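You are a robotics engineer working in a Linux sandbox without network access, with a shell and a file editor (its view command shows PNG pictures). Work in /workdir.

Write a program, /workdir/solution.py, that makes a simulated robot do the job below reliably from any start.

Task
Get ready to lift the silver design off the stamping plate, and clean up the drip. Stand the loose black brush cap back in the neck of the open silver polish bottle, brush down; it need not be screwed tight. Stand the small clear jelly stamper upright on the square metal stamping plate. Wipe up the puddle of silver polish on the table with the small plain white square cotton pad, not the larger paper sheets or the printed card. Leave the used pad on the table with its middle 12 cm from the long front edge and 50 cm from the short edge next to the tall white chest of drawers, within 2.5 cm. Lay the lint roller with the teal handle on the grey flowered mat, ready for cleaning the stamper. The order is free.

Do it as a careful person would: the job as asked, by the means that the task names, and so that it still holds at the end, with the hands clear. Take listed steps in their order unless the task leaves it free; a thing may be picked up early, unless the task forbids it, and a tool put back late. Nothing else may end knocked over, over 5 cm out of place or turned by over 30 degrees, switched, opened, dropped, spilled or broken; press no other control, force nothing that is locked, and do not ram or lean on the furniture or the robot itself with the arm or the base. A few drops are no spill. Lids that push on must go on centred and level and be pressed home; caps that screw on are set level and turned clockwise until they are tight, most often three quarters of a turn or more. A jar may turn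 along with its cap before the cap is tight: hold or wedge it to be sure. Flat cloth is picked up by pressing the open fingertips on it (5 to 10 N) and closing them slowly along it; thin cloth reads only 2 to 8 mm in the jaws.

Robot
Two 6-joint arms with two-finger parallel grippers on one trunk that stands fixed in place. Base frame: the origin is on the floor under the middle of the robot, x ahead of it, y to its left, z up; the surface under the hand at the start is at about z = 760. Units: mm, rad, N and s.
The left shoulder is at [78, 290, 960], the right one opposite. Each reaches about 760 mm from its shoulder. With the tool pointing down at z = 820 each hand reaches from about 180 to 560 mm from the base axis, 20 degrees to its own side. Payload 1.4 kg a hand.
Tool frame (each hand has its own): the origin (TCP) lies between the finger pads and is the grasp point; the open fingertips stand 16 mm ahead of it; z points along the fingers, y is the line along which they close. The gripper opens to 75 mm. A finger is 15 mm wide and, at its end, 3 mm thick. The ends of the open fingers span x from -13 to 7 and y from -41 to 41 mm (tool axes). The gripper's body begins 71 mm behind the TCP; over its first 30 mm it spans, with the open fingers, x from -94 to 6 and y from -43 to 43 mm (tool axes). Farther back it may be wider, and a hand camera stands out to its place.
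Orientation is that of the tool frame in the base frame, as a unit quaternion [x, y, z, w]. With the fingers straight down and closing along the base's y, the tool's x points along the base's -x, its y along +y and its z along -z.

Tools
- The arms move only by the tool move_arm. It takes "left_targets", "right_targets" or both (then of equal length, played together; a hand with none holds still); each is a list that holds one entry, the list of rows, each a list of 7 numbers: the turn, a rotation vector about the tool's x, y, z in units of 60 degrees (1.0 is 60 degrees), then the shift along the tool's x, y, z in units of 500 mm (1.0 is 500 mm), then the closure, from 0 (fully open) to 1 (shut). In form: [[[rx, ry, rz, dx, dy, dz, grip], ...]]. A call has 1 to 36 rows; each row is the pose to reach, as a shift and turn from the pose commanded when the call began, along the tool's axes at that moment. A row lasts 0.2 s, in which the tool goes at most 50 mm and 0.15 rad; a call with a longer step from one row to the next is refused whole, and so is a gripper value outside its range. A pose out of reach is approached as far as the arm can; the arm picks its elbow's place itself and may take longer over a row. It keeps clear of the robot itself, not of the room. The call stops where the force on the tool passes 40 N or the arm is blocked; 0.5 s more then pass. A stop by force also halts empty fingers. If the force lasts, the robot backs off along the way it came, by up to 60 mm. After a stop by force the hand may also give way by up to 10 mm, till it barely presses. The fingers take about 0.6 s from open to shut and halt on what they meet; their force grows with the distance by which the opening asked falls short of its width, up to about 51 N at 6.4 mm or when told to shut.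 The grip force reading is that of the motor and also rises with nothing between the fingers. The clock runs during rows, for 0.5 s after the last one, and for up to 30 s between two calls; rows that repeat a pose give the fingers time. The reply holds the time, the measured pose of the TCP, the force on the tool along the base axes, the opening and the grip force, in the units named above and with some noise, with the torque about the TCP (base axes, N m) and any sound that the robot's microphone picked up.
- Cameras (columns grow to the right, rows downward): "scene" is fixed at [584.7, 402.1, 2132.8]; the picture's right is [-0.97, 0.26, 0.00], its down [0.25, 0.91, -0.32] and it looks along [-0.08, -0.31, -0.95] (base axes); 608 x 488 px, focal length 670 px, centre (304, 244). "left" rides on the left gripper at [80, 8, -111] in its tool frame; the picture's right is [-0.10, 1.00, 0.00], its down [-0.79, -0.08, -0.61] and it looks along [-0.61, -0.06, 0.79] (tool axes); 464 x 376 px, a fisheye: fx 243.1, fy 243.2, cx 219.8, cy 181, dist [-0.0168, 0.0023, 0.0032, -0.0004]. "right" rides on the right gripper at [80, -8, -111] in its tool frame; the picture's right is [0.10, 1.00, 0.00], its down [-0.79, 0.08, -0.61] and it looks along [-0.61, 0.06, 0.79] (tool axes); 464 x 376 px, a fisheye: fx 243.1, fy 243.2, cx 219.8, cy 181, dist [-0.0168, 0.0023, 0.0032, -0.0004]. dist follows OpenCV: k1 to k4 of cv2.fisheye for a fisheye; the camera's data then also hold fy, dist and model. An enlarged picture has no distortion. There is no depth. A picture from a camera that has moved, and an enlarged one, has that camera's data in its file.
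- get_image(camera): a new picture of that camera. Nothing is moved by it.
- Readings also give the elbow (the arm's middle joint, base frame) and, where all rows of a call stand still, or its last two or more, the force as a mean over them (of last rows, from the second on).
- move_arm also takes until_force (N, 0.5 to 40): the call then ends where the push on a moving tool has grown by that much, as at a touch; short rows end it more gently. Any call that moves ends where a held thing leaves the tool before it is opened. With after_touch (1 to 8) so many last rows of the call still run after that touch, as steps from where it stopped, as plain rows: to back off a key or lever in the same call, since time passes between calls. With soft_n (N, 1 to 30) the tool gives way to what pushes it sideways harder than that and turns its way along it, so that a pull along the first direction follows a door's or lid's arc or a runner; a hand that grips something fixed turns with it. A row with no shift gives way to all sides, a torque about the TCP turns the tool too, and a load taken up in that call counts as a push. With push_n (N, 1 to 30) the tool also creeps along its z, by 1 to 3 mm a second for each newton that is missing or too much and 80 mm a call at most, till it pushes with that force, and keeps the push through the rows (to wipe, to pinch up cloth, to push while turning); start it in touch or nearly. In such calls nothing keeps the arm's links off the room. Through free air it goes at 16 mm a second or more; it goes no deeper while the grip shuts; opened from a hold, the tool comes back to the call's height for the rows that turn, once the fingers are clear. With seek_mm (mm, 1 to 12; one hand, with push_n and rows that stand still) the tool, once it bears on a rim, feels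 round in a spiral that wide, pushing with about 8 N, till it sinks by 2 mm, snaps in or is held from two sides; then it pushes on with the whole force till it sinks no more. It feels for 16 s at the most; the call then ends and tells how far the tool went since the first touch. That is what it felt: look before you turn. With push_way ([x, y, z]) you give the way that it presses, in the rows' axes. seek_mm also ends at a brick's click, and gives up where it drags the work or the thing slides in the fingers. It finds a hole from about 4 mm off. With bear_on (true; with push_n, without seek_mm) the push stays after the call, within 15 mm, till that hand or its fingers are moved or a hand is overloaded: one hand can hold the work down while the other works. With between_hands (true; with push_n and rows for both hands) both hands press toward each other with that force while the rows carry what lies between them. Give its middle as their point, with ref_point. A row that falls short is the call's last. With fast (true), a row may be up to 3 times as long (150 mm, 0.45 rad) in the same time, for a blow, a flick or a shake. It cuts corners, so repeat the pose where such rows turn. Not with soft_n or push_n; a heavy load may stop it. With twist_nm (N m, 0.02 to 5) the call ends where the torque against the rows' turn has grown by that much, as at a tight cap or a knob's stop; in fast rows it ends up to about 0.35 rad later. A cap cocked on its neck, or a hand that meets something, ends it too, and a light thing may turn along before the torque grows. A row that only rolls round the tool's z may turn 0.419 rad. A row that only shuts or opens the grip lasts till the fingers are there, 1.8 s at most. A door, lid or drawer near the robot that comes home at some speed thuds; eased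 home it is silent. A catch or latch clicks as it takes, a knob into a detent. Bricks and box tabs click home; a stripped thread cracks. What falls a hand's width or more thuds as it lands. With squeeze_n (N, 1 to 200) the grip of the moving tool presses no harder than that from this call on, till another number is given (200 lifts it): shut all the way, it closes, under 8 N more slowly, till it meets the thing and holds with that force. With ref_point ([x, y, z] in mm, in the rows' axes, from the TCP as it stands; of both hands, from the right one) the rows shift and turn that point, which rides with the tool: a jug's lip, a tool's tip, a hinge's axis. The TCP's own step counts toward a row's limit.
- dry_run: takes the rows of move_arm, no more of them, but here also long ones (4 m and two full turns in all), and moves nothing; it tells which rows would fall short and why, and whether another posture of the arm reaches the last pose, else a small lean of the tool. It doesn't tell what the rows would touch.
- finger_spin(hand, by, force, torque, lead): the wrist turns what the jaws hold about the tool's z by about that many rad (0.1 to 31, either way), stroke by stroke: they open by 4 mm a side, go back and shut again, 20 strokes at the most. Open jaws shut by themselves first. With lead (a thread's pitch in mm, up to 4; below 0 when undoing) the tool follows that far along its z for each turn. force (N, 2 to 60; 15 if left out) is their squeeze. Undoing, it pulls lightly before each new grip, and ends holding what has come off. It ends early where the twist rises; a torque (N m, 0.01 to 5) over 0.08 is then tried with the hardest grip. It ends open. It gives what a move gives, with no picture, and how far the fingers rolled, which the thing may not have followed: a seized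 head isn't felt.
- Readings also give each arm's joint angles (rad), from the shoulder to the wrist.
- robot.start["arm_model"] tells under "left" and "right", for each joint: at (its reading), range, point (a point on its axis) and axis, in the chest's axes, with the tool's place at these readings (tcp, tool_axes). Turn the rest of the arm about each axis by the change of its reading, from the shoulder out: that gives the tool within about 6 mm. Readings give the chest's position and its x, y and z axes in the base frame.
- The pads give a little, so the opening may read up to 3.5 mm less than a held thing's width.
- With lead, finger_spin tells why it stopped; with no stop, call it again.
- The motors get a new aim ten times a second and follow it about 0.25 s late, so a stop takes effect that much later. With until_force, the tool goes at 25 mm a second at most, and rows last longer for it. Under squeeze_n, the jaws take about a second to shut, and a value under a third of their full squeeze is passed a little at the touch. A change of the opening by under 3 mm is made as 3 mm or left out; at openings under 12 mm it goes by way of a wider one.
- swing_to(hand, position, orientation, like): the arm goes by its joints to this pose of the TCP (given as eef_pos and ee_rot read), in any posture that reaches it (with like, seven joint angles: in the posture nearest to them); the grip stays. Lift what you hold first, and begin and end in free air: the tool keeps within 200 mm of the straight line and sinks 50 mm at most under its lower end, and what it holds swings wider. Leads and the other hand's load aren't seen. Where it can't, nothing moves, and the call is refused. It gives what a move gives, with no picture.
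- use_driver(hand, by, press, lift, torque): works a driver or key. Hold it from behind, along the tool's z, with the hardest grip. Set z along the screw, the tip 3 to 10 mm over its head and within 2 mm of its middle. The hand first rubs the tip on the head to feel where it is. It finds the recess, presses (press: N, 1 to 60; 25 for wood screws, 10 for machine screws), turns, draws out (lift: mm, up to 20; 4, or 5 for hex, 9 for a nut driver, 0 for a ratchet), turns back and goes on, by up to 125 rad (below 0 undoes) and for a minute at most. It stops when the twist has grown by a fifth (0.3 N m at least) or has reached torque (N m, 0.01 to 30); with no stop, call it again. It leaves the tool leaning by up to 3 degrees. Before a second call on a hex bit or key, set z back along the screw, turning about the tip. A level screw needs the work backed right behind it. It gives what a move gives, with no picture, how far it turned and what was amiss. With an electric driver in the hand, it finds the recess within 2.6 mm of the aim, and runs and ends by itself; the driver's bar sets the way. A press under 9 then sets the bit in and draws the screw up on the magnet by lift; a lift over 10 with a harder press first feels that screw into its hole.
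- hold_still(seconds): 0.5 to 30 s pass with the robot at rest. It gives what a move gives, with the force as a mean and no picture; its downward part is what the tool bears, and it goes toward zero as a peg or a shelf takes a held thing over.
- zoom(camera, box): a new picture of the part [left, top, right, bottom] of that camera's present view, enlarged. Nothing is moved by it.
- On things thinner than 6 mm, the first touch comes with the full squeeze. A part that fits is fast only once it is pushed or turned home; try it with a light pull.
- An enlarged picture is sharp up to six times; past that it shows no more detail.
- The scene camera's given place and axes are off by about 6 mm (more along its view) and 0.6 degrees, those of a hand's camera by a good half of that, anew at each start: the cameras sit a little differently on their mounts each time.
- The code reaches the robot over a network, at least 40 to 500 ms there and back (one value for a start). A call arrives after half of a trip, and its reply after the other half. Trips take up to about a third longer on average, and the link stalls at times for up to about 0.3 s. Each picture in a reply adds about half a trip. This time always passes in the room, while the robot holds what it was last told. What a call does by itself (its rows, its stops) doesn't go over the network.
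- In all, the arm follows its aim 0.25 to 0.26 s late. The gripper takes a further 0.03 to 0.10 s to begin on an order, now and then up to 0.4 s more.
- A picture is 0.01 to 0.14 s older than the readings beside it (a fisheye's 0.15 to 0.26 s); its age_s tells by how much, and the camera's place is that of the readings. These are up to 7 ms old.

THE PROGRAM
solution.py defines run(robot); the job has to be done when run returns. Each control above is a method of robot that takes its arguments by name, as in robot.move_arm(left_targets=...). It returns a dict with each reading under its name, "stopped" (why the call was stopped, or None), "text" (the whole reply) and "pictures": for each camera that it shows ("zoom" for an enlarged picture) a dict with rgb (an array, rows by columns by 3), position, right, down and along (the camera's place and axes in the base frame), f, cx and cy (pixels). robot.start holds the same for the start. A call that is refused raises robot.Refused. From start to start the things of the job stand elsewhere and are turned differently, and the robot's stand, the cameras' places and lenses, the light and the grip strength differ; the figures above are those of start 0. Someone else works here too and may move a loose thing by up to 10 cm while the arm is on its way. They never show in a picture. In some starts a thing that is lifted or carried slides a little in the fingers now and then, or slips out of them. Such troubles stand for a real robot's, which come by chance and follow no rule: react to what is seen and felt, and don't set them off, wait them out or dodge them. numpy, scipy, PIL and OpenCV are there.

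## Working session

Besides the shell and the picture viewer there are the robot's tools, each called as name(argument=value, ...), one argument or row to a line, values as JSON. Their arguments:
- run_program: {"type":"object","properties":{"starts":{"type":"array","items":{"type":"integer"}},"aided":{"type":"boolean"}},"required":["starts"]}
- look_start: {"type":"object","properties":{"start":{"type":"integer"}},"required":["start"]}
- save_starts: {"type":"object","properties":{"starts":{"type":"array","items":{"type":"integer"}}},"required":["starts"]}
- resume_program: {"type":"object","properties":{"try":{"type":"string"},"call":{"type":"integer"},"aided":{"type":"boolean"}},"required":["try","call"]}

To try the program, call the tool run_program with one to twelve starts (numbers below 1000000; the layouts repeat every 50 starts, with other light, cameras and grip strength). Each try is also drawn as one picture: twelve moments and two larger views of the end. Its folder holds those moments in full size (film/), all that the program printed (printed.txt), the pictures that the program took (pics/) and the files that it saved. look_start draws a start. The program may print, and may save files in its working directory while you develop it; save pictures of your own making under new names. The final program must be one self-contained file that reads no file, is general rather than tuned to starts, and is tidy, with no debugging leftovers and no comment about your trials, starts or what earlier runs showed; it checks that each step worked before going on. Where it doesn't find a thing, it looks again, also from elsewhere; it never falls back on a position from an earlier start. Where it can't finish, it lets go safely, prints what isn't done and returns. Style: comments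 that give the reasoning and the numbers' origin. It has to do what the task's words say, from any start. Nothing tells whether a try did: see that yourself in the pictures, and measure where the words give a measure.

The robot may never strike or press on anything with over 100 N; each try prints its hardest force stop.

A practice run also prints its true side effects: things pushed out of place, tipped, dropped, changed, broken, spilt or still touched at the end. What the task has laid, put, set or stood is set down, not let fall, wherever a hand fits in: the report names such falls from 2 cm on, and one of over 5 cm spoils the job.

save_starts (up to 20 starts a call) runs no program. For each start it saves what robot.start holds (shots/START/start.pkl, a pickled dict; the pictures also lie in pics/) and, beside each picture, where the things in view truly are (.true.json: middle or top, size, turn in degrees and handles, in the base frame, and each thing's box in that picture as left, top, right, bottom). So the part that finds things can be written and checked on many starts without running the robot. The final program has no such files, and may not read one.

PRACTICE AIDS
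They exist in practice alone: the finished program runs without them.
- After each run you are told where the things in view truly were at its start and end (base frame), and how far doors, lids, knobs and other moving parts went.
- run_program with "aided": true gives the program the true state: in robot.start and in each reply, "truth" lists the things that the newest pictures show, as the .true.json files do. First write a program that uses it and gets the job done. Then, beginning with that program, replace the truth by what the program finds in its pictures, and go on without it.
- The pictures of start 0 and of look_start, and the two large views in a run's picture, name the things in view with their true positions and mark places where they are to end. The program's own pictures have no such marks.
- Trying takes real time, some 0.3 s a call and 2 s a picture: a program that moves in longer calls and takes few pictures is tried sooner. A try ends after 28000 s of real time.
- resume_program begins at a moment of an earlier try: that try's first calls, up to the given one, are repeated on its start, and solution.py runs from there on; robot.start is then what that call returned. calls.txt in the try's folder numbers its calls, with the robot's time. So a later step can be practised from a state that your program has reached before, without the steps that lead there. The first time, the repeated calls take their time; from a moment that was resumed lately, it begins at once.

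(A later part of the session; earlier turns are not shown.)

run_program(
  starts=[0,2,3,5,7,10,11,14,17,23,25,28],
  aided=true,
)

```text
start 0: the program ran to its end; ended at 92 s after 59 calls; force stops 0; side effects: none; picture: runs/026_start0/film.png
truly, at the start (base frame, mm): polish brush cap middle [641.0, 35.0, 770.0], turned 32.0 degrees; silver stamping polish middle [564.0, 45.0, 785.0], turned -66.0 degrees; jelly stamper middle [654.0, 183.0, 784.0], turned -109.0 degrees; penguin stamping plate middle [639.0, 62.0, 762.0], turned 126.0 degrees; cotton pad middle [400.0, -100.0, 761.0], its own corners [[369.0, -77.0, 761.0], [377.0, -131.0, 761.0], [431.0, -123.0, 761.0], [423.0, -69.0, 761.0]], 100% lying open; table front strip top [355.0, 50.0, 760.0], turned -90.0 degrees; lint roller middle [380.0, 295.0, 783.0], turned -150.0 degrees; flowered work mat middle [648.0, 50.0, 761.0], turned -90.0 degrees; sticky roll middle [336.0, 270.0, 783.0], turned to -0.0 degrees (shut 0.0, open 360.0); practice nail on the grey stand middle [533.0, 165.0, 778.0], turned -78.0 degrees; practice nail on the white stand middle [540.0, 220.0, 778.0], turned -95.0 degrees; polish brush cap middle [555.0, -205.0, 798.0], turned -115.0 degrees; practice nail on the pink stand middle [550.0, 305.0, 777.0], turned -86.0 degrees; practice nail on the black stand middle [600.0, 225.0, 778.0], turned -104.0 degrees; blue stamping polish middle [555.0, -205.0, 783.0], turned -115.0 degrees; jelly stamper head middle [654.0, 183.0, 813.0], slid to -0.0 (shut 0.0, open 4.0)
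truly, at the end (base frame, mm): polish brush cap middle [641.0, 35.0, 770.0], turned 32.0 degrees; silver stamping polish middle [564.0, 45.0, 785.0], turned -66.0 degrees; jelly stamper middle [654.0, 183.0, 784.0], turned -109.0 degrees; penguin stamping plate middle [639.0, 62.0, 762.0], turned 126.0 degrees; cotton pad middle [400.0, -100.0, 761.0], its own corners [[369.0, -77.0, 761.0], [377.0, -131.0, 761.0], [431.0, -123.0, 761.0], [423.0, -69.0, 761.0]], 100% lying open; table front strip top [355.0, 50.0, 760.0], turned -90.0 degrees; lint roller middle [380.0, 295.0, 783.0], turned -150.0 degrees; flowered work mat middle [648.0, 50.0, 761.0], turned -90.0 degrees; sticky roll middle [336.0, 270.0, 783.0], turned to -0.0 degrees (shut 0.0, open 360.0); practice nail on the pink stand middle [550.0, 305.0, 777.0], turned -86.0 degrees; practice nail on the white stand middle [540.0, 220.0, 778.0], turned -95.0 degrees; practice nail on the yellow stand middle [555.0, 365.0, 777.0], turned -68.0 degrees; practice nail on the grey stand middle [533.0, 165.0, 778.0], turned -78.0 degrees; practice nail on the green stand middle [610.0, 305.0, 777.0], turned -77.0 degrees; practice nail on the black stand middle [600.0, 225.0, 778.0], turned -104.0 degrees; dotting tool middle [562.0, 431.0, 764.0], turned -4.0 degrees
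truly, parts that move: sticky roll turns from 0 (shut) to 360 (open) degrees: -0 at the start, -0 to -0 on the way, -0 at the end; jelly stamper head slides from 0 (shut) to 4 (open) mm: -0 at the start, -0 to -0 on the way, -0 at the end
True True True

start 2: the program ran to its end; ended at 120 s after 63 calls; force stops 0; side effects: none; picture: runs/026_start2/film.png
truly, at the start (base frame, mm): polish brush cap middle [641.0, -15.0, 770.0], turned 32.0 degrees; silver stamping polish middle [572.0, -12.0, 785.0], turned 156.0 degrees; jelly stamper middle [662.0, 178.0, 784.0], turned -6.0 degrees; penguin stamping plate middle [639.0, 12.0, 762.0], turned 126.0 degrees; cotton pad middle [400.0, -150.0, 761.0], its own corners [[369.0, -127.0, 761.0], [377.0, -181.0, 761.0], [431.0, -173.0, 761.0], [423.0, -119.0, 761.0]], 100% lying open; table front strip top [355.0, 0.0, 760.0], turned -90.0 degrees; lint roller middle [353.0, 170.0, 783.0], turned -140.0 degrees; flowered work mat middle [648.0, 0.0, 761.0], turned -90.0 degrees; sticky roll middle [314.0, 137.0, 783.0], turned to -0.0 degrees (shut 0.0, open 360.0); practice nail on the grey stand middle [533.0, 115.0, 778.0], turned -78.0 degrees; practice nail on the white stand middle [540.0, 170.0, 778.0], turned -95.0 degrees; practice nail on the pink stand middle [550.0, 255.0, 777.0], turned -86.0 degrees; practice nail on the black stand middle [600.0, 175.0, 778.0], turned -104.0 degrees; polish brush cap middle [555.0, -255.0, 798.0], turned -115.0 degrees; practice nail on the yellow stand middle [555.0, 315.0, 777.0], turned -68.0 degrees; practice nail on the green stand middle [610.0, 255.0, 777.0], turned -77.0 degrees
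truly, at the end (base frame, mm): polish brush cap middle [641.0, -15.0, 770.0], turned 32.0 degrees; silver stamping polish middle [572.0, -12.0, 785.0], turned 156.0 degrees; jelly stamper middle [662.0, 178.0, 784.0], turned -6.0 degrees; penguin stamping plate middle [639.0, 12.0, 762.0], turned 126.0 degrees; cotton pad middle [400.0, -150.0, 761.0], its own corners [[369.0, -127.0, 761.0], [377.0, -181.0, 761.0], [431.0, -173.0, 761.0], [423.0, -119.0, 761.0]], 100% lying open; table front strip top [355.0, 0.0, 760.0], turned -90.0 degrees; lint roller middle [353.0, 170.0, 783.0], turned -140.0 degrees; flowered work mat middle [648.0, 0.0, 761.0], turned -90.0 degrees; sticky roll middle [314.0, 137.0, 783.0], turned to -0.0 degrees (shut 0.0, open 360.0); practice nail on the white stand middle [540.0, 170.0, 778.0], turned -95.0 degrees; practice nail on the grey stand middle [533.0, 115.0, 778.0], turned -78.0 degrees; practice nail on the pink stand middle [550.0, 255.0, 777.0], turned -86.0 degrees; practice nail on the yellow stand middle [555.0, 315.0, 777.0], turned -68.0 degrees; practice nail on the black stand middle [600.0, 175.0, 778.0], turned -104.0 degrees; practice nail on the green stand middle [610.0, 255.0, 777.0], turned -77.0 degrees; jelly stamper head middle [662.0, 178.0, 813.0], slid to -0.0 (shut 0.0, open 4.0)
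truly, parts that move: sticky roll turns from 0 (shut) to 360 (open) degrees: -0 at the start, -0 to -0 on the way, -0 at the end; jelly stamper head slides from 0 (shut) to 4 (open) mm: -0 at the start, -0 to -0 on the way, -0 at the end
True True True

start 3: the program ran to its end; ended at 99 s after 63 calls; force stops 0; side effects: none; picture: runs/026_start3/film.png
truly, at the start (base frame, mm): polish brush cap middle [641.0, 85.0, 770.0], turned 32.0 degrees; silver stamping polish middle [569.0, 130.0, 785.0], turned 146.0 degrees; jelly stamper middle [620.0, 202.0, 784.0], turned 95.0 degrees; penguin stamping plate middle [639.0, 112.0, 762.0], turned 126.0 degrees; cotton pad middle [400.0, -50.0, 761.0], its own corners [[369.0, -27.0, 761.0], [377.0, -81.0, 761.0], [431.0, -73.0, 761.0], [423.0, -19.0, 761.0]], 100% lying open; table front strip top [355.0, 100.0, 760.0], turned -90.0 degrees; lint roller middle [293.0, 361.0, 783.0], turned -61.0 degrees; flowered work mat middle [648.0, 100.0, 761.0], turned -90.0 degrees; sticky roll middle [317.0, 316.0, 783.0], turned to -0.0 degrees (shut 0.0, open 360.0); practice nail on the grey stand middle [533.0, 215.0, 778.0], turned -78.0 degrees; practice nail on the white stand middle [540.0, 270.0, 778.0], turned -95.0 degrees; practice nail on the pink stand middle [550.0, 355.0, 777.0], turned -86.0 degrees; polish brush cap middle [555.0, -155.0, 798.0], turned -115.0 degrees; jelly stamper head middle [620.0, 202.0, 813.0], slid to -0.0 (shut 0.0, open 4.0); practice nail on the yellow stand middle [555.0, 415.0, 777.0], turned -68.0 degrees; practice nail on the black stand middle [600.0, 275.0, 778.0], turned -104.0 degrees
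truly, at the end (base frame, mm): polish brush cap middle [641.0, 85.0, 770.0], turned 32.0 degrees; silver stamping polish middle [569.0, 130.0, 785.0], turned 146.0 degrees; jelly stamper middle [620.0, 202.0, 784.0], turned 95.0 degrees; penguin stamping plate middle [639.0, 112.0, 762.0], turned 126.0 degrees; cotton pad middle [400.0, -50.0, 761.0], its own corners [[369.0, -27.0, 761.0], [377.0, -81.0, 761.0], [431.0, -73.0, 761.0], [423.0, -19.0, 761.0]], 100% lying open; table front strip top [355.0, 100.0, 760.0], turned -90.0 degrees; lint roller middle [293.0, 361.0, 783.0], turned -61.0 degrees; flowered work mat middle [648.0, 100.0, 761.0], turned -90.0 degrees; sticky roll middle [317.0, 316.0, 783.0], turned to -0.0 degrees (shut 0.0, open 360.0); practice nail on the pink stand middle [550.0, 355.0, 777.0], turned -86.0 degrees; practice nail on the yellow stand middle [555.0, 415.0, 777.0], turned -68.0 degrees; practice nail on the white stand middle [540.0, 270.0, 778.0], turned -95.0 degrees; practice nail on the grey stand middle [533.0, 215.0, 778.0], turned -78.0 degrees; dotting tool middle [562.0, 481.0, 764.0], turned -4.0 degrees; practice nail on the green stand middle [610.0, 355.0, 777.0], turned -77.0 degrees; clean-up brush middle [565.0, 523.0, 764.0], turned 3.0 degrees
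truly, parts that move: sticky roll turns from 0 (shut) to 360 (open) degrees: -0 at the start, -0 to -0 on the way, -0 at the end; jelly stamper head slides from 0 (shut) to 4 (open) mm: -0 at the start, -0 to -0 on the way, -0 at the end
True True False

start 5: the program ran to its end; ended at 99 s after 68 calls; force stops 0; side effects: none; picture: runs/026_start5/film.png
truly, at the start (base frame, mm): polish brush cap middle [591.0, 85.0, 770.0], turned 32.0 degrees; silver stamping polish middle [540.0, 19.0, 785.0], turned 115.0 degrees; jelly stamper middle [675.0, 239.0, 784.0], turned -40.0 degrees; penguin stamping plate middle [589.0, 112.0, 762.0], turned 126.0 degrees; cotton pad middle [350.0, -50.0, 761.0], its own corners [[319.0, -27.0, 761.0], [327.0, -81.0, 761.0], [381.0, -73.0, 761.0], [373.0, -19.0, 761.0]], 100% lying open; table front strip top [305.0, 100.0, 760.0], turned -90.0 degrees; lint roller middle [316.0, 223.0, 783.0], turned -168.0 degrees; flowered work mat middle [598.0, 100.0, 761.0], turned -90.0 degrees; sticky roll middle [265.0, 212.0, 783.0], turned to -0.0 degrees (shut 0.0, open 360.0); practice nail on the grey stand middle [483.0, 215.0, 778.0], turned -78.0 degrees; practice nail on the white stand middle [490.0, 270.0, 778.0], turned -95.0 degrees; polish brush cap middle [505.0, -155.0, 798.0], turned -115.0 degrees; practice nail on the pink stand middle [500.0, 355.0, 777.0], turned -86.0 degrees; practice nail on the black stand middle [550.0, 275.0, 778.0], turned -104.0 degrees; blue stamping polish middle [505.0, -155.0, 783.0], turned -115.0 degrees; polish brush cap middle [515.0, -215.0, 798.0], turned -101.0 degrees
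truly, at the end (base frame, mm): polish brush cap middle [591.0, 85.0, 770.0], turned 32.0 degrees; silver stamping polish middle [540.0, 19.0, 785.0], turned 115.0 degrees; jelly stamper middle [675.0, 239.0, 784.0], turned -40.0 degrees; penguin stamping plate middle [589.0, 112.0, 762.0], turned 126.0 degrees; cotton pad middle [350.0, -50.0, 761.0], its own corners [[319.0, -27.0, 761.0], [327.0, -81.0, 761.0], [381.0, -73.0, 761.0], [373.0, -19.0, 761.0]], 100% lying open; table front strip top [305.0, 100.0, 760.0], turned -90.0 degrees; lint roller middle [316.0, 223.0, 783.0], turned -168.0 degrees; flowered work mat middle [598.0, 100.0, 761.0], turned -90.0 degrees; sticky roll middle [265.0, 212.0, 783.0], turned to -0.0 degrees (shut 0.0, open 360.0); practice nail on the grey stand middle [483.0, 215.0, 778.0], turned -78.0 degrees; practice nail on the white stand middle [490.0, 270.0, 778.0], turned -95.0 degrees; practice nail on the pink stand middle [500.0, 355.0, 777.0], turned -86.0 degrees; practice nail on the black stand middle [550.0, 275.0, 778.0], turned -104.0 degrees; practice nail on the yellow stand middle [505.0, 415.0, 777.0], turned -68.0 degrees; practice nail on the green stand middle [560.0, 355.0, 777.0], turned -77.0 degrees; practice nail on the purple stand middle [572.0, 418.0, 777.0], turned -98.0 degrees
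truly, parts that move: sticky roll turns from 0 (shut) to 360 (open) degrees: -0 at the start, -0 to -0 on the way, -0 at the end; mixer power key slides from 0 (shut) to 2 (open) mm: -0 at the start, -0 to -0 on the way, -0 at the end; jelly stamper head slides from 0 (shut) to 4 (open) mm: -0 at the start, -0 to -0 on the way, -0 at the end
True True True

start 7: the program ran to its end; ended at 101 s after 62 calls; force stops 0; side effects: none; picture: runs/026_start7/film.png
truly, at the start (base frame, mm): polish brush cap middle [641.0, 36.0, 770.0], turned 32.0 degrees; silver stamping polish middle [580.0, -128.0, 785.0], turned -116.0 degrees; jelly stamper middle [654.0, 167.0, 784.0], turned 163.0 degrees; penguin stamping plate middle [639.0, 62.0, 762.0], turned 127.0 degrees; cotton pad middle [400.0, -100.0, 761.0], its own corners [[369.0, -77.0, 761.0], [377.0, -131.0, 761.0], [431.0, -123.0, 761.0], [423.0, -69.0, 761.0]], 100% lying open; table front strip top [355.0, 50.0, 760.0], turned -90.0 degrees; lint roller middle [296.0, 218.0, 783.0], turned 125.0 degrees; flowered work mat middle [648.0, 50.0, 761.0], turned -90.0 degrees; sticky roll middle [267.0, 260.0, 783.0], turned to -0.0 degrees (shut 0.0, open 360.0); polish brush cap middle [555.0, -205.0, 798.0], turned -115.0 degrees; practice nail on the grey stand middle [533.0, 165.0, 778.0], turned -78.0 degrees; blue stamping polish middle [555.0, -205.0, 783.0], turned -115.0 degrees; polish brush cap middle [565.0, -265.0, 798.0], turned -101.0 degrees; practice nail on the white stand middle [540.0, 220.0, 778.0], turned -95.0 degrees; white stamping polish middle [565.0, -265.0, 783.0], turned -101.0 degrees; polish brush cap middle [625.0, -210.0, 798.0], turned -87.0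 degrees
truly, at the end (base frame, mm): polish brush cap middle [641.0, 36.0, 770.0], turned 32.0 degrees; silver stamping polish middle [580.0, -128.0, 785.0], turned -116.0 degrees; jelly stamper middle [654.0, 167.0, 784.0], turned 163.0 degrees; penguin stamping plate middle [639.0, 62.0, 762.0], turned 127.0 degrees; cotton pad middle [400.0, -100.0, 761.0], its own corners [[369.0, -77.0, 761.0], [377.0, -131.0, 761.0], [431.0, -123.0, 761.0], [423.0, -69.0, 761.0]], 100% lying open; table front strip top [355.0, 50.0, 760.0], turned -90.0 degrees; lint roller middle [296.0, 218.0, 783.0], turned 125.0 degrees; flowered work mat middle [648.0, 50.0, 761.0], turned -90.0 degrees; sticky roll middle [267.0, 260.0, 783.0], turned to -0.0 degrees (shut 0.0, open 360.0); practice nail on the grey stand middle [533.0, 165.0, 778.0], turned -78.0 degrees; practice nail on the white stand middle [540.0, 220.0, 778.0], turned -95.0 degrees; practice nail on the pink stand middle [550.0, 305.0, 777.0], turned -86.0 degrees; practice nail on the black stand middle [600.0, 225.0, 778.0], turned -104.0 degrees; practice nail on the yellow stand middle [555.0, 365.0, 777.0], turned -68.0 degrees; practice nail on the green stand middle [610.0, 305.0, 777.0], turned -77.0 degrees; jelly stamper head middle [654.0, 167.0, 813.0], slid to -0.0 (shut 0.0, open 4.0)
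truly, parts that move: sticky roll turns from 0 (shut) to 360 (open) degrees: -0 at the start, -0 to -0 on the way, -0 at the end; jelly stamper head slides from 0 (shut) to 4 (open) mm: -0 at the start, -0 to -0 on the way, -0 at the end
True True False

start 10: the program ran to its end; ended at 114 s after 71 calls; force stops 0; side effects: none; picture: runs/026_start10/film.png
truly, at the start (base frame, mm): polish brush cap middle [591.0, 85.0, 770.0], turned 32.0 degrees; silver stamping polish middle [543.0, -40.0, 785.0], turned 62.0 degrees; jelly stamper middle [649.0, 183.0, 784.0], turned -82.0 degrees; penguin stamping plate middle [589.0, 112.0, 762.0], turned 126.0 degrees; cotton pad middle [350.0, -50.0, 761.0], its own corners [[319.0, -27.0, 761.0], [327.0, -81.0, 761.0], [381.0, -73.0, 761.0], [373.0, -19.0, 761.0]], 100% lying open; table front strip top [305.0, 100.0, 760.0], turned -90.0 degrees; lint roller middle [240.0, 258.0, 783.0], turned -63.0 degrees; flowered work mat middle [598.0, 100.0, 761.0], turned -90.0 degrees; sticky roll middle [263.0, 212.0, 783.0], turned to -0.0 degrees (shut 0.0, open 360.0); practice nail on the grey stand middle [483.0, 215.0, 778.0], turned -78.0 degrees; practice nail on the white stand middle [490.0, 270.0, 778.0], turned -95.0 degrees; practice nail on the pink stand middle [500.0, 355.0, 777.0], turned -86.0 degrees; polish brush cap middle [505.0, -155.0, 798.0], turned -115.0 degrees; practice nail on the black stand middle [550.0, 275.0, 778.0], turned -104.0 degrees; blue stamping polish middle [505.0, -155.0, 783.0], turned -115.0 degrees; practice nail on the yellow stand middle [505.0, 415.0, 777.0], turned -68.0 degrees
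truly, at the end (base frame, mm): polish brush cap middle [591.0, 85.0, 770.0], turned 32.0 degrees; silver stamping polish middle [543.0, -40.0, 785.0], turned 62.0 degrees; jelly stamper middle [649.0, 183.0, 784.0], turned -82.0 degrees; penguin stamping plate middle [589.0, 112.0, 762.0], turned 126.0 degrees; cotton pad middle [350.0, -50.0, 761.0], its own corners [[319.0, -27.0, 761.0], [327.0, -81.0, 761.0], [381.0, -73.0, 761.0], [373.0, -19.0, 761.0]], 100% lying open; table front strip top [305.0, 100.0, 760.0], turned -90.0 degrees; lint roller middle [240.0, 258.0, 783.0], turned -63.0 degrees; flowered work mat middle [598.0, 100.0, 761.0], turned -90.0 degrees; sticky roll middle [263.0, 212.0, 783.0], turned to -0.0 degrees (shut 0.0, open 360.0); practice nail on the grey stand middle [483.0, 215.0, 778.0], turned -78.0 degrees; practice nail on the white stand middle [490.0, 270.0, 778.0], turned -95.0 degrees; practice nail on the pink stand middle [500.0, 355.0, 777.0], turned -86.0 degrees; practice nail on the yellow stand middle [505.0, 415.0, 777.0], turned -68.0 degrees; practice nail on the black stand middle [550.0, 275.0, 778.0], turned -104.0 degrees; practice nail on the green stand middle [560.0, 355.0, 777.0], turned -77.0 degrees; dotting tool middle [512.0, 481.0, 764.0], turned -4.0 degrees
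truly, parts that move: sticky roll turns from 0 (shut) to 360 (open) degrees: -0 at the start, -0 to -0 on the way, -0 at the end; jelly stamper head slides from 0 (shut) to 4 (open) mm: -0 at the start, -0 to -0 on the way, -0 at the end
True True True

start 11: the program ran to its end; ended at 124 s after 63 calls; force stops 0; side effects: none; picture: runs/026_start11/film.png
truly, at the start (base frame, mm): polish brush cap middle [591.0, 85.0, 770.0], turned 32.0 degrees; silver stamping polish middle [473.0, 1.0, 785.0], turned -4.0 degrees; jelly stamper middle [687.0, 254.0, 784.0], turned 119.0 degrees; penguin stamping plate middle [589.0, 112.0, 762.0], turned 126.0 degrees; cotton pad middle [350.0, -50.0, 761.0], its own corners [[319.0, -27.0, 761.0], [327.0, -81.0, 761.0], [381.0, -73.0, 761.0], [373.0, -19.0, 761.0]], 100% lying open; table front strip top [305.0, 100.0, 760.0], turned -90.0 degrees; lint roller middle [274.0, 499.0, 783.0], turned -155.0 degrees; flowered work mat middle [598.0, 100.0, 761.0], turned -90.0 degrees; practice nail on the grey stand middle [483.0, 215.0, 778.0], turned -78.0 degrees; practice nail on the white stand middle [490.0, 270.0, 778.0], turned -95.0 degrees; polish brush cap middle [505.0, -155.0, 798.0], turned -115.0 degrees; practice nail on the pink stand middle [500.0, 355.0, 777.0], turned -86.0 degrees; blue stamping polish middle [505.0, -155.0, 783.0], turned -115.0 degrees; sticky roll middle [227.0, 477.0, 783.0], turned to -0.0 degrees (shut 0.0, open 360.0); polish brush cap middle [515.0, -215.0, 798.0], turned -101.0 degrees; practice nail on the black stand middle [550.0, 275.0, 778.0], turned -104.0 degrees
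truly, at the end (base frame, mm): polish brush cap middle [591.0, 85.0, 770.0], turned 32.0 degrees; silver stamping polish middle [473.0, 1.0, 785.0], turned -4.0 degrees; jelly stamper middle [687.0, 254.0, 784.0], turned 119.0 degrees; penguin stamping plate middle [589.0, 112.0, 762.0], turned 126.0 degrees; cotton pad middle [350.0, -50.0, 761.0], its own corners [[319.0, -27.0, 761.0], [327.0, -81.0, 761.0], [381.0, -73.0, 761.0], [373.0, -19.0, 761.0]], 100% lying open; table front strip top [305.0, 100.0, 760.0], turned -90.0 degrees; lint roller middle [274.0, 499.0, 783.0], turned -155.0 degrees; flowered work mat middle [598.0, 100.0, 761.0], turned -90.0 degrees; sticky roll middle [227.0, 477.0, 783.0], turned to -0.0 degrees (shut 0.0, open 360.0); practice nail on the yellow stand middle [505.0, 415.0, 777.0], turned -68.0 degrees; dotting tool middle [512.0, 481.0, 764.0], turned -4.0 degrees; clean-up brush middle [515.0, 523.0, 764.0], turned 3.0 degrees; practice nail on the pink stand middle [500.0, 355.0, 777.0], turned -86.0 degrees; practice nail on the purple stand middle [572.0, 418.0, 777.0], turned -98.0 degrees; practice nail on the green stand middle [560.0, 355.0, 777.0], turned -77.0 degrees; practice nail on the white stand middle [490.0, 270.0, 778.0], turned -95.0 degrees
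truly, parts that move: sticky roll turns from 0 (shut) to 360 (open) degrees: -0 at the start, -0 to -0 on the way, -0 at the end; jelly stamper head slides from 0 (shut) to 4 (open) mm: -0 at the start, -0 to -0 on the way, -0 at the end
True True True

start 14: the program ran to its end; ended at 104 s after 71 calls; force stops 0; side effects: none; picture: runs/026_start14/film.png
truly, at the start (base frame, mm): polish brush cap middle [641.0, -15.0, 770.0], turned 32.0 degrees; silver stamping polish middle [528.0, -65.0, 785.0], turned 148.0 degrees; jelly stamper middle [741.0, 185.0, 784.0], turned -142.0 degrees; penguin stamping plate middle [639.0, 12.0, 762.0], turned 126.0 degrees; cotton pad middle [400.0, -150.0, 761.0], its own corners [[369.0, -127.0, 761.0], [377.0, -181.0, 761.0], [431.0, -173.0, 761.0], [423.0, -119.0, 761.0]], 100% lying open; table front strip top [355.0, 0.0, 760.0], turned -90.0 degrees; lint roller middle [367.0, 227.0, 783.0], turned 35.0 degrees; flowered work mat middle [648.0, 0.0, 761.0], turned -90.0 degrees; sticky roll middle [409.0, 256.0, 783.0], turned to -0.0 degrees (shut 0.0, open 360.0); polish brush cap middle [555.0, -255.0, 798.0], turned -115.0 degrees; practice nail on the grey stand middle [533.0, 115.0, 778.0], turned -78.0 degrees; blue stamping polish middle [555.0, -255.0, 783.0], turned -115.0 degrees; practice nail on the white stand middle [540.0, 170.0, 778.0], turned -95.0 degrees; polish brush cap middle [565.0, -315.0, 798.0], turned -101.0 degrees; white stamping polish middle [565.0, -315.0, 783.0], turned -101.0 degrees; polish brush cap middle [625.0, -260.0, 798.0], turned -87.0 degrees
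truly, at the end (base frame, mm): polish brush cap middle [641.0, -15.0, 770.0], turned 32.0 degrees; silver stamping polish middle [528.0, -65.0, 785.0], turned 148.0 degrees; jelly stamper middle [741.0, 185.0, 784.0], turned -142.0 degrees; penguin stamping plate middle [639.0, 12.0, 762.0], turned 126.0 degrees; cotton pad middle [400.0, -150.0, 761.0], its own corners [[369.0, -127.0, 761.0], [377.0, -181.0, 761.0], [431.0, -173.0, 761.0], [423.0, -119.0, 761.0]], 100% lying open; table front strip top [355.0, 0.0, 760.0], turned -90.0 degrees; lint roller middle [367.0, 227.0, 783.0], turned 35.0 degrees; flowered work mat middle [648.0, 0.0, 761.0], turned -90.0 degrees; sticky roll middle [409.0, 256.0, 783.0], turned to -0.0 degrees (shut 0.0, open 360.0); practice nail on the white stand middle [540.0, 170.0, 778.0], turned -95.0 degrees; practice nail on the pink stand middle [550.0, 255.0, 777.0], turned -86.0 degrees; practice nail on the grey stand middle [533.0, 115.0, 778.0], turned -78.0 degrees; practice nail on the yellow stand middle [555.0, 315.0, 777.0], turned -68.0 degrees; practice nail on the black stand middle [600.0, 175.0, 778.0], turned -104.0 degrees; practice nail on the green stand middle [610.0, 255.0, 777.0], turned -77.0 degrees; dotting tool middle [562.0, 381.0, 764.0], turned -4.0 degrees
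truly, parts that move: sticky roll turns from 0 (shut) to 360 (open) degrees: -0 at the start, -0 to -0 on the way, -0 at the end; jelly stamper head slides from 0 (shut) to 4 (open) mm: -0 at the start, -0 to -0 on the way, -0 at the end
True True True

start 17: the program ran to its end; ended at 104 s after 69 calls; force stops 0; side effects: none; picture: runs/026_start17/film.png
truly, at the start (base frame, mm): polish brush cap middle [541.0, -15.0, 770.0], turned 32.0 degrees; silver stamping polish middle [416.0, 58.0, 785.0], turned 175.0 degrees; jelly stamper middle [608.0, 142.0, 784.0], turned -166.0 degrees; penguin stamping plate middle [539.0, 12.0, 762.0], turned 126.0 degrees; cotton pad middle [300.0, -150.0, 761.0], its own corners [[269.0, -127.0, 761.0], [277.0, -181.0, 761.0], [331.0, -173.0, 761.0], [323.0, -119.0, 761.0]], 100% lying open; table front strip top [255.0, 0.0, 760.0], turned -90.0 degrees; lint roller middle [331.0, 212.0, 783.0], turned 76.0 degrees; flowered work mat middle [548.0, 0.0, 761.0], turned -90.0 degrees; sticky roll middle [343.0, 262.0, 783.0], turned to -0.0 degrees (shut 0.0, open 360.0); practice nail on the grey stand middle [433.0, 115.0, 778.0], turned -78.0 degrees; practice nail on the white stand middle [440.0, 170.0, 778.0], turned -95.0 degrees; practice nail on the pink stand middle [450.0, 255.0, 777.0], turned -86.0 degrees; practice nail on the black stand middle [500.0, 175.0, 778.0], turned -104.0 degrees; polish brush cap middle [455.0, -255.0, 798.0], turned -115.0 degrees; practice nail on the yellow stand middle [455.0, 315.0, 777.0], turned -68.0 degrees; practice nail on the green stand middle [510.0, 255.0, 777.0], turned -77.0 degrees
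truly, at the end (base frame, mm): polish brush cap middle [541.0, -15.0, 770.0], turned 32.0 degrees; silver stamping polish middle [416.0, 58.0, 785.0], turned 175.0 degrees; jelly stamper middle [608.0, 142.0, 784.0], turned -166.0 degrees; penguin stamping plate middle [539.0, 12.0, 762.0], turned 126.0 degrees; cotton pad middle [300.0, -150.0, 761.0], its own corners [[269.0, -127.0, 761.0], [277.0, -181.0, 761.0], [331.0, -173.0, 761.0], [323.0, -119.0, 761.0]], 100% lying open; table front strip top [255.0, 0.0, 760.0], turned -90.0 degrees; lint roller middle [331.0, 212.0, 783.0], turned 76.0 degrees; flowered work mat middle [548.0, 0.0, 761.0], turned -90.0 degrees; sticky roll middle [343.0, 262.0, 783.0], turned to -0.0 degrees (shut 0.0, open 360.0); practice nail on the white stand middle [440.0, 170.0, 778.0], turned -95.0 degrees; practice nail on the grey stand middle [433.0, 115.0, 778.0], turned -78.0 degrees; practice nail on the pink stand middle [450.0, 255.0, 777.0], turned -86.0 degrees; practice nail on the black stand middle [500.0, 175.0, 778.0], turned -104.0 degrees; practice nail on the yellow stand middle [455.0, 315.0, 777.0], turned -68.0 degrees; practice nail on the green stand middle [510.0, 255.0, 777.0], turned -77.0 degrees; practice nail on the purple stand middle [522.0, 318.0, 777.0], turned -98.0 degrees
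truly, parts that move: sticky roll turns from 0 (shut) to 360 (open) degrees: -0 at the start, -0 to -0 on the way, -0 at the end; jelly stamper head slides from 0 (shut) to 4 (open) mm: -0 at the start, -0 to -0 on the way, -0 at the end
True True True

start 23: the program ran to its end; ended at 113 s after 66 calls; force stops 0; side effects: none; picture: runs/026_start23/film.png
truly, at the start (base frame, mm): polish brush cap middle [541.0, 85.0, 770.0], turned 32.0 degrees; silver stamping polish middle [503.0, -32.0, 785.0], turned -21.0 degrees; jelly stamper middle [545.0, 206.0, 784.0], turned 37.0 degrees; penguin stamping plate middle [539.0, 112.0, 762.0], turned 126.0 degrees; cotton pad middle [300.0, -50.0, 761.0], its own corners [[269.0, -27.0, 761.0], [277.0, -81.0, 761.0], [331.0, -73.0, 761.0], [323.0, -19.0, 761.0]], 100% lying open; table front strip top [255.0, 100.0, 760.0], turned -90.0 degrees; lint roller middle [314.0, 434.0, 783.0], turned -60.0 degrees; flowered work mat middle [548.0, 100.0, 761.0], turned -90.0 degrees; practice nail on the grey stand middle [433.0, 215.0, 778.0], turned -78.0 degrees; polish brush cap middle [455.0, -155.0, 798.0], turned -115.0 degrees; practice nail on the white stand middle [440.0, 270.0, 778.0], turned -95.0 degrees; sticky roll middle [340.0, 390.0, 783.0], turned to -0.0 degrees (shut 0.0, open 360.0); blue stamping polish middle [455.0, -155.0, 783.0], turned -115.0 degrees; jelly stamper head middle [545.0, 206.0, 813.0], slid to -0.0 (shut 0.0, open 4.0); polish brush cap middle [465.0, -215.0, 798.0], turned -101.0 degrees; practice nail on the black stand middle [500.0, 275.0, 778.0], turned -104.0 degrees
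truly, at the end (base frame, mm): polish brush cap middle [541.0, 85.0, 770.0], turned 32.0 degrees; silver stamping polish middle [503.0, -32.0, 785.0], turned -21.0 degrees; jelly stamper middle [545.0, 206.0, 784.0], turned 37.0 degrees; penguin stamping plate middle [539.0, 112.0, 762.0], turned 126.0 degrees; cotton pad middle [300.0, -50.0, 761.0], its own corners [[269.0, -27.0, 761.0], [277.0, -81.0, 761.0], [331.0, -73.0, 761.0], [323.0, -19.0, 761.0]], 100% lying open; table front strip top [255.0, 100.0, 760.0], turned -90.0 degrees; lint roller middle [314.0, 434.0, 783.0], turned -60.0 degrees; flowered work mat middle [548.0, 100.0, 761.0], turned -90.0 degrees; sticky roll middle [340.0, 390.0, 783.0], turned to -0.0 degrees (shut 0.0, open 360.0); practice nail on the yellow stand middle [455.0, 415.0, 777.0], turned -68.0 degrees; practice nail on the pink stand middle [450.0, 355.0, 777.0], turned -86.0 degrees; dotting tool middle [462.0, 481.0, 764.0], turned -4.0 degrees; clean-up brush middle [465.0, 523.0, 764.0], turned 3.0 degrees; practice nail on the purple stand middle [522.0, 418.0, 777.0], turned -98.0 degrees; practice nail on the white stand middle [440.0, 270.0, 778.0], turned -95.0 degrees; practice nail on the green stand middle [510.0, 355.0, 777.0], turned -77.0 degrees
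truly, parts that move: sticky roll turns from 0 (shut) to 360 (open) degrees: -0 at the start, -0 to -0 on the way, -0 at the end; jelly stamper head slides from 0 (shut) to 4 (open) mm: -0 at the start, -0 to -0 on the way, -0 at the end; mixer cup slides from 0 (shut) to 3 (open) mm: -0 at the start, -0 to -0 on the way, -0 at the end; mixer power key slides from 0 (shut) to 2 (open) mm: -0 at the start, -0 to -0 on the way, -0 at the end
True True False

start 25: the program ran to its end; ended at 118 s after 68 calls; force stops 0; side effects: none; picture: runs/026_start25/film.png
truly, at the start (base frame, mm): polish brush cap middle [591.0, -15.0, 770.0], turned 32.0 degrees; silver stamping polish middle [549.0, -90.0, 785.0], turned -42.0 degrees; jelly stamper middle [528.0, 65.0, 784.0], turned -178.0 degrees; penguin stamping plate middle [589.0, 12.0, 762.0], turned 126.0 degrees; cotton pad middle [350.0, -150.0, 761.0], its own corners [[319.0, -127.0, 761.0], [327.0, -181.0, 761.0], [381.0, -173.0, 761.0], [373.0, -119.0, 761.0]], 100% lying open; table front strip top [305.0, 0.0, 760.0], turned -90.0 degrees; lint roller middle [404.0, 277.0, 783.0], turned 77.0 degrees; flowered work mat middle [598.0, 0.0, 761.0], turned -90.0 degrees; polish brush cap middle [505.0, -255.0, 798.0], turned -115.0 degrees; practice nail on the grey stand middle [483.0, 115.0, 778.0], turned -78.0 degrees; blue stamping polish middle [505.0, -255.0, 783.0], turned -115.0 degrees; polish brush cap middle [515.0, -315.0, 798.0], turned -101.0 degrees; jelly stamper head middle [528.0, 65.0, 813.0], slid to -0.0 (shut 0.0, open 4.0); practice nail on the white stand middle [490.0, 170.0, 778.0], turned -95.0 degrees; sticky roll middle [415.0, 328.0, 783.0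], turned to -0.0 degrees (shut 0.0, open 360.0); polish brush cap middle [575.0, -260.0, 798.0], turned -87.0 degrees
truly, at the end (base frame, mm): polish brush cap middle [591.0, -15.0, 770.0], turned 32.0 degrees; silver stamping polish middle [549.0, -90.0, 785.0], turned -42.0 degrees; jelly stamper middle [490.0, -16.0, 784.0], turned 178.0 degrees; penguin stamping plate middle [589.0, 12.0, 762.0], turned 126.0 degrees; cotton pad middle [350.0, -150.0, 761.0], its own corners [[319.0, -127.0, 761.0], [327.0, -181.0, 761.0], [381.0, -173.0, 761.0], [373.0, -119.0, 761.0]], 100% lying open; table front strip top [305.0, 0.0, 760.0], turned -90.0 degrees; lint roller middle [404.0, 277.0, 783.0], turned 77.0 degrees; flowered work mat middle [598.0, 0.0, 761.0], turned -90.0 degrees; sticky roll middle [415.0, 328.0, 783.0], turned to -0.0 degrees (shut 0.0, open 360.0); practice nail on the pink stand middle [500.0, 255.0, 777.0], turned -86.0 degrees; practice nail on the yellow stand middle [505.0, 315.0, 777.0], turned -68.0 degrees; practice nail on the white stand middle [490.0, 170.0, 778.0], turned -95.0 degrees; practice nail on the green stand middle [560.0, 255.0, 777.0], turned -77.0 degrees; practice nail on the grey stand middle [483.0, 115.0, 778.0], turned -78.0 degrees; practice nail on the black stand middle [550.0, 175.0, 778.0], turned -104.0 degrees; dotting tool middle [512.0, 381.0, 764.0], turned -4.0 degrees
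truly, parts that move: jelly stamper head slides from 0 (shut) to 4 (open) mm: -0 at the start, -0 to -0 on the way, -0 at the end; sticky roll turns from 0 (shut) to 360 (open) degrees: -0 at the start, -0 to -0 on the way, -0 at the end
True True True

start 28: the program ran to its end; ended at 103 s after 68 calls; force stops 0; side effects: none; picture: runs/026_start28/film.png
truly, at the start (base frame, mm): polish brush cap middle [541.0, 85.0, 770.0], turned 32.0 degrees; silver stamping polish middle [427.0, -50.0, 785.0], turned 145.0 degrees; jelly stamper middle [608.0, 229.0, 784.0], turned 129.0 degrees; penguin stamping plate middle [539.0, 112.0, 762.0], turned 126.0 degrees; cotton pad middle [300.0, -50.0, 761.0], its own corners [[269.0, -27.0, 761.0], [277.0, -81.0, 761.0], [331.0, -73.0, 761.0], [323.0, -19.0, 761.0]], 100% lying open; table front strip top [255.0, 100.0, 760.0], turned -90.0 degrees; lint roller middle [296.0, 246.0, 783.0], turned 140.0 degrees; flowered work mat middle [548.0, 100.0, 761.0], turned -90.0 degrees; sticky roll middle [257.0, 278.0, 783.0], turned to -0.0 degrees (shut 0.0, open 360.0); polish brush cap middle [455.0, -155.0, 798.0], turned -115.0 degrees; practice nail on the grey stand middle [433.0, 215.0, 778.0], turned -78.0 degrees; blue stamping polish middle [455.0, -155.0, 783.0], turned -115.0 degrees; polish brush cap middle [465.0, -215.0, 798.0], turned -101.0 degrees; practice nail on the white stand middle [440.0, 270.0, 778.0], turned -95.0 degrees; polish brush cap middle [525.0, -160.0, 798.0], turned -87.0 degrees; white stamping polish middle [465.0, -215.0, 783.0], turned -101.0 degrees
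truly, at the end (base frame, mm): polish brush cap middle [541.0, 85.0, 770.0], turned 32.0 degrees; silver stamping polish middle [427.0, -50.0, 785.0], turned 145.0 degrees; jelly stamper middle [608.0, 229.0, 784.0], turned 129.0 degrees; penguin stamping plate middle [539.0, 112.0, 762.0], turned 126.0 degrees; cotton pad middle [300.0, -50.0, 761.0], its own corners [[269.0, -27.0, 761.0], [277.0, -81.0, 761.0], [331.0, -73.0, 761.0], [323.0, -19.0, 761.0]], 100% lying open; table front strip top [255.0, 100.0, 760.0], turned -90.0 degrees; lint roller middle [296.0, 246.0, 783.0], turned 140.0 degrees; flowered work mat middle [548.0, 100.0, 761.0], turned -90.0 degrees; sticky roll middle [257.0, 278.0, 783.0], turned to -0.0 degrees (shut 0.0, open 360.0); practice nail on the grey stand middle [433.0, 215.0, 778.0], turned -78.0 degrees; practice nail on the white stand middle [440.0, 270.0, 778.0], turned -95.0 degrees; practice nail on the pink stand middle [450.0, 355.0, 777.0], turned -86.0 degrees; practice nail on the black stand middle [500.0, 275.0, 778.0], turned -104.0 degrees; practice nail on the yellow stand middle [455.0, 415.0, 777.0], turned -68.0 degrees; practice nail on the green stand middle [510.0, 355.0, 777.0], turned -77.0 degrees; practice nail on the purple stand middle [522.0, 418.0, 777.0], turned -98.0 degrees
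truly, parts that move: sticky roll turns from 0 (shut) to 360 (open) degrees: -0 at the start, -0 to -0 on the way, -0 at the end; mixer cup slides from 0 (shut) to 3 (open) mm: -0 at the start, -0 to -0 on the way, -0 at the end; jelly stamper head slides from 0 (shut) to 4 (open) mm: -0 at the start, -0 to -0 on the way, -0 at the end; mixer power key slides from 0 (shut) to 2 (open) mm: -0 at the start, -0 to -0 on the way, -0 at the end
True True True
```

```bash
cd /workdir && cat > t12.py <<'EOF'
from tools import *
import dev,sys,glob;M=dev.load()
ims=[]
for s in (0,10,17,23,25,28):
    V=dev.views(f'026_start{s}',M);c=[v for v in V if v.tag=='mat'][0].extra['centre']
    top=M.top_view([v for v in V if v.tag=='wide'],c+[-130,40,-1],(320,500),1.0);im=cv2.resize(bright(top.rgb,.8),None,fx=.62,fy=.62,interpolation=cv2.INTER_AREA);cv2.putText(im,str(s),(3,14),0,.5,(255,255,0));ims.append(im)
save('v/a.png',tile(ims,2))
EOF
python t12.py
```

```text
(no output)
```

View /workdir/v/a.png

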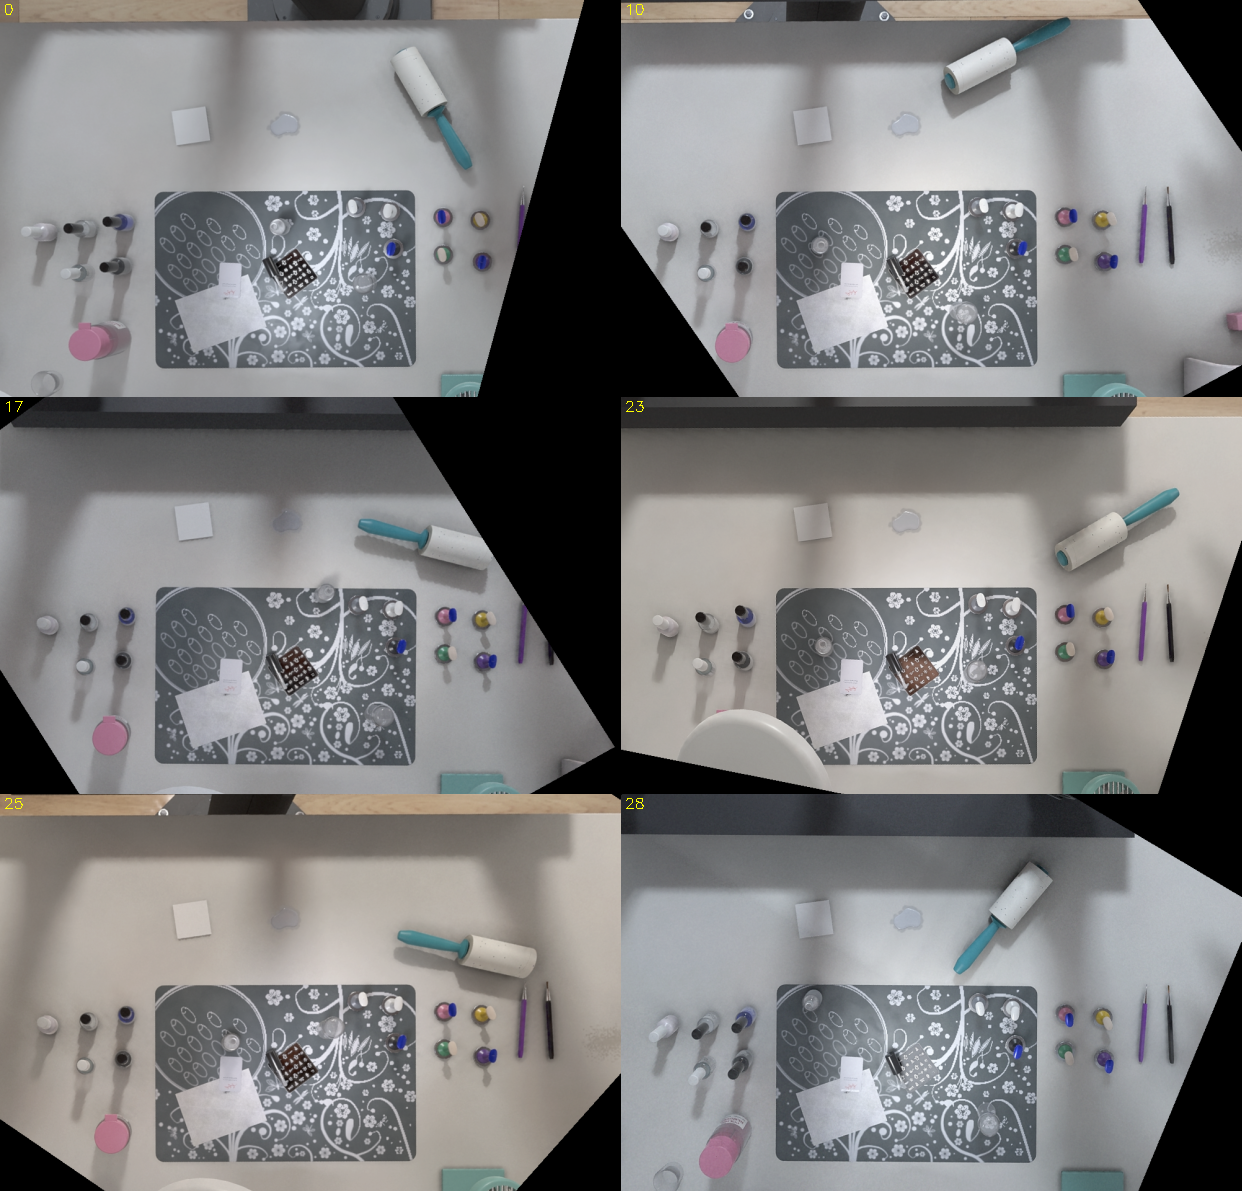

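```bash
cd /workdir && python show.py 'edge|padfull|roller' 280 5 026_start10 026_start17 026_start28 026_start2
```

```text
20
```

View /workdir/v/a.png

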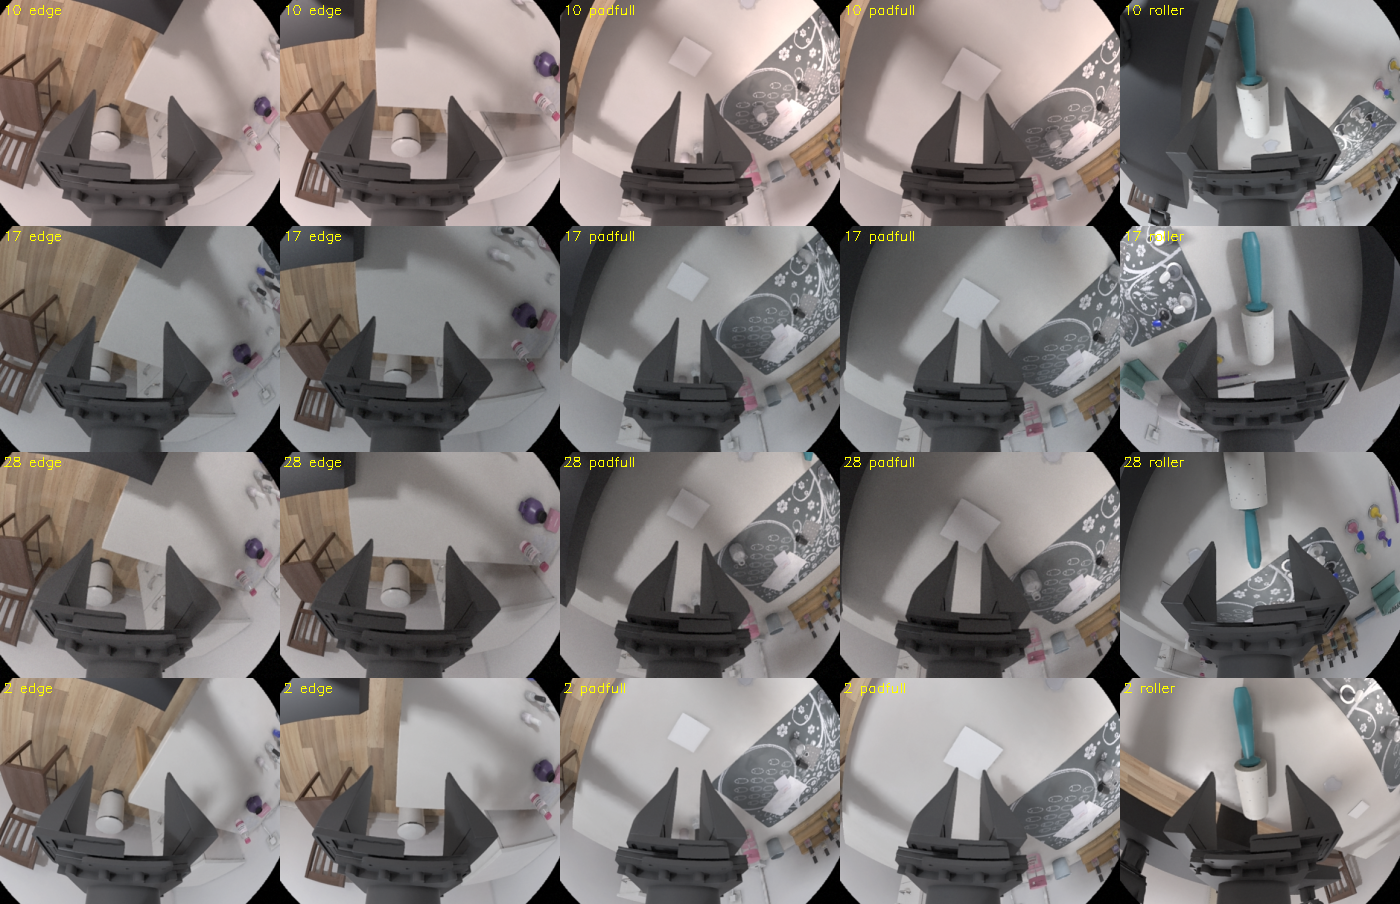

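```bash
cd /workdir && cat > data.py <<'EOF'
from tools import *
import dev,sys,glob,time;M=dev.load();globals().update({k:v for k,v in M.__dict__.items() if not k.startswith('__')})
from tools import tile
np.set_printoptions(precision=2,suppress=True,linewidth=170)
RUNS=[f'026_start{s}' for s in (0,2,3,5,7,10,11,14,17,23,25,28)]+['019_start8','016_start1','016_start4','019_start27']
def load(run):
    V=dev.views(run,M);e=[v for v in V if v.tag=='mat'][0].extra;c=e['centre'];s=int(run.split('start')[1]);T={}
    for cam in ['scene','left','right']:
        for o in json.load(open(f'/workdir/shots/{s}/pics/000_{cam}.true.json'))['things']:
            if o['name']=='polish brush cap' and o['tilt']<30: continue
            T[o['name']]=o
    m=np.array(T['flowered work mat']['centre'])
    W=lambda p: c+turn(2,e['yaw'])@(np.array(p,float)-m)
    return V,c,e['yaw'],T,m,W
def tag(V,*t): return [v for v in V if v.tag in t]
def label(im,s): im=np.ascontiguousarray(im);cv2.putText(im,str(s),(3,14),0,.45,(255,255,0));return im
EOF
cat > t13.py <<'EOF'
from data import *
ims=[]
for run in RUNS:
    V,c,yaw,T,m,W=load(run)
    top=top_view(tag(V,'mat'),c+[-3,5,0],(50,55),.4);ims.append(label(bright(top.rgb,.8),run[4:]))
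save('v/a.png',tile(ims,4))
EOF
python t13.py
```

```text
(no output)
```

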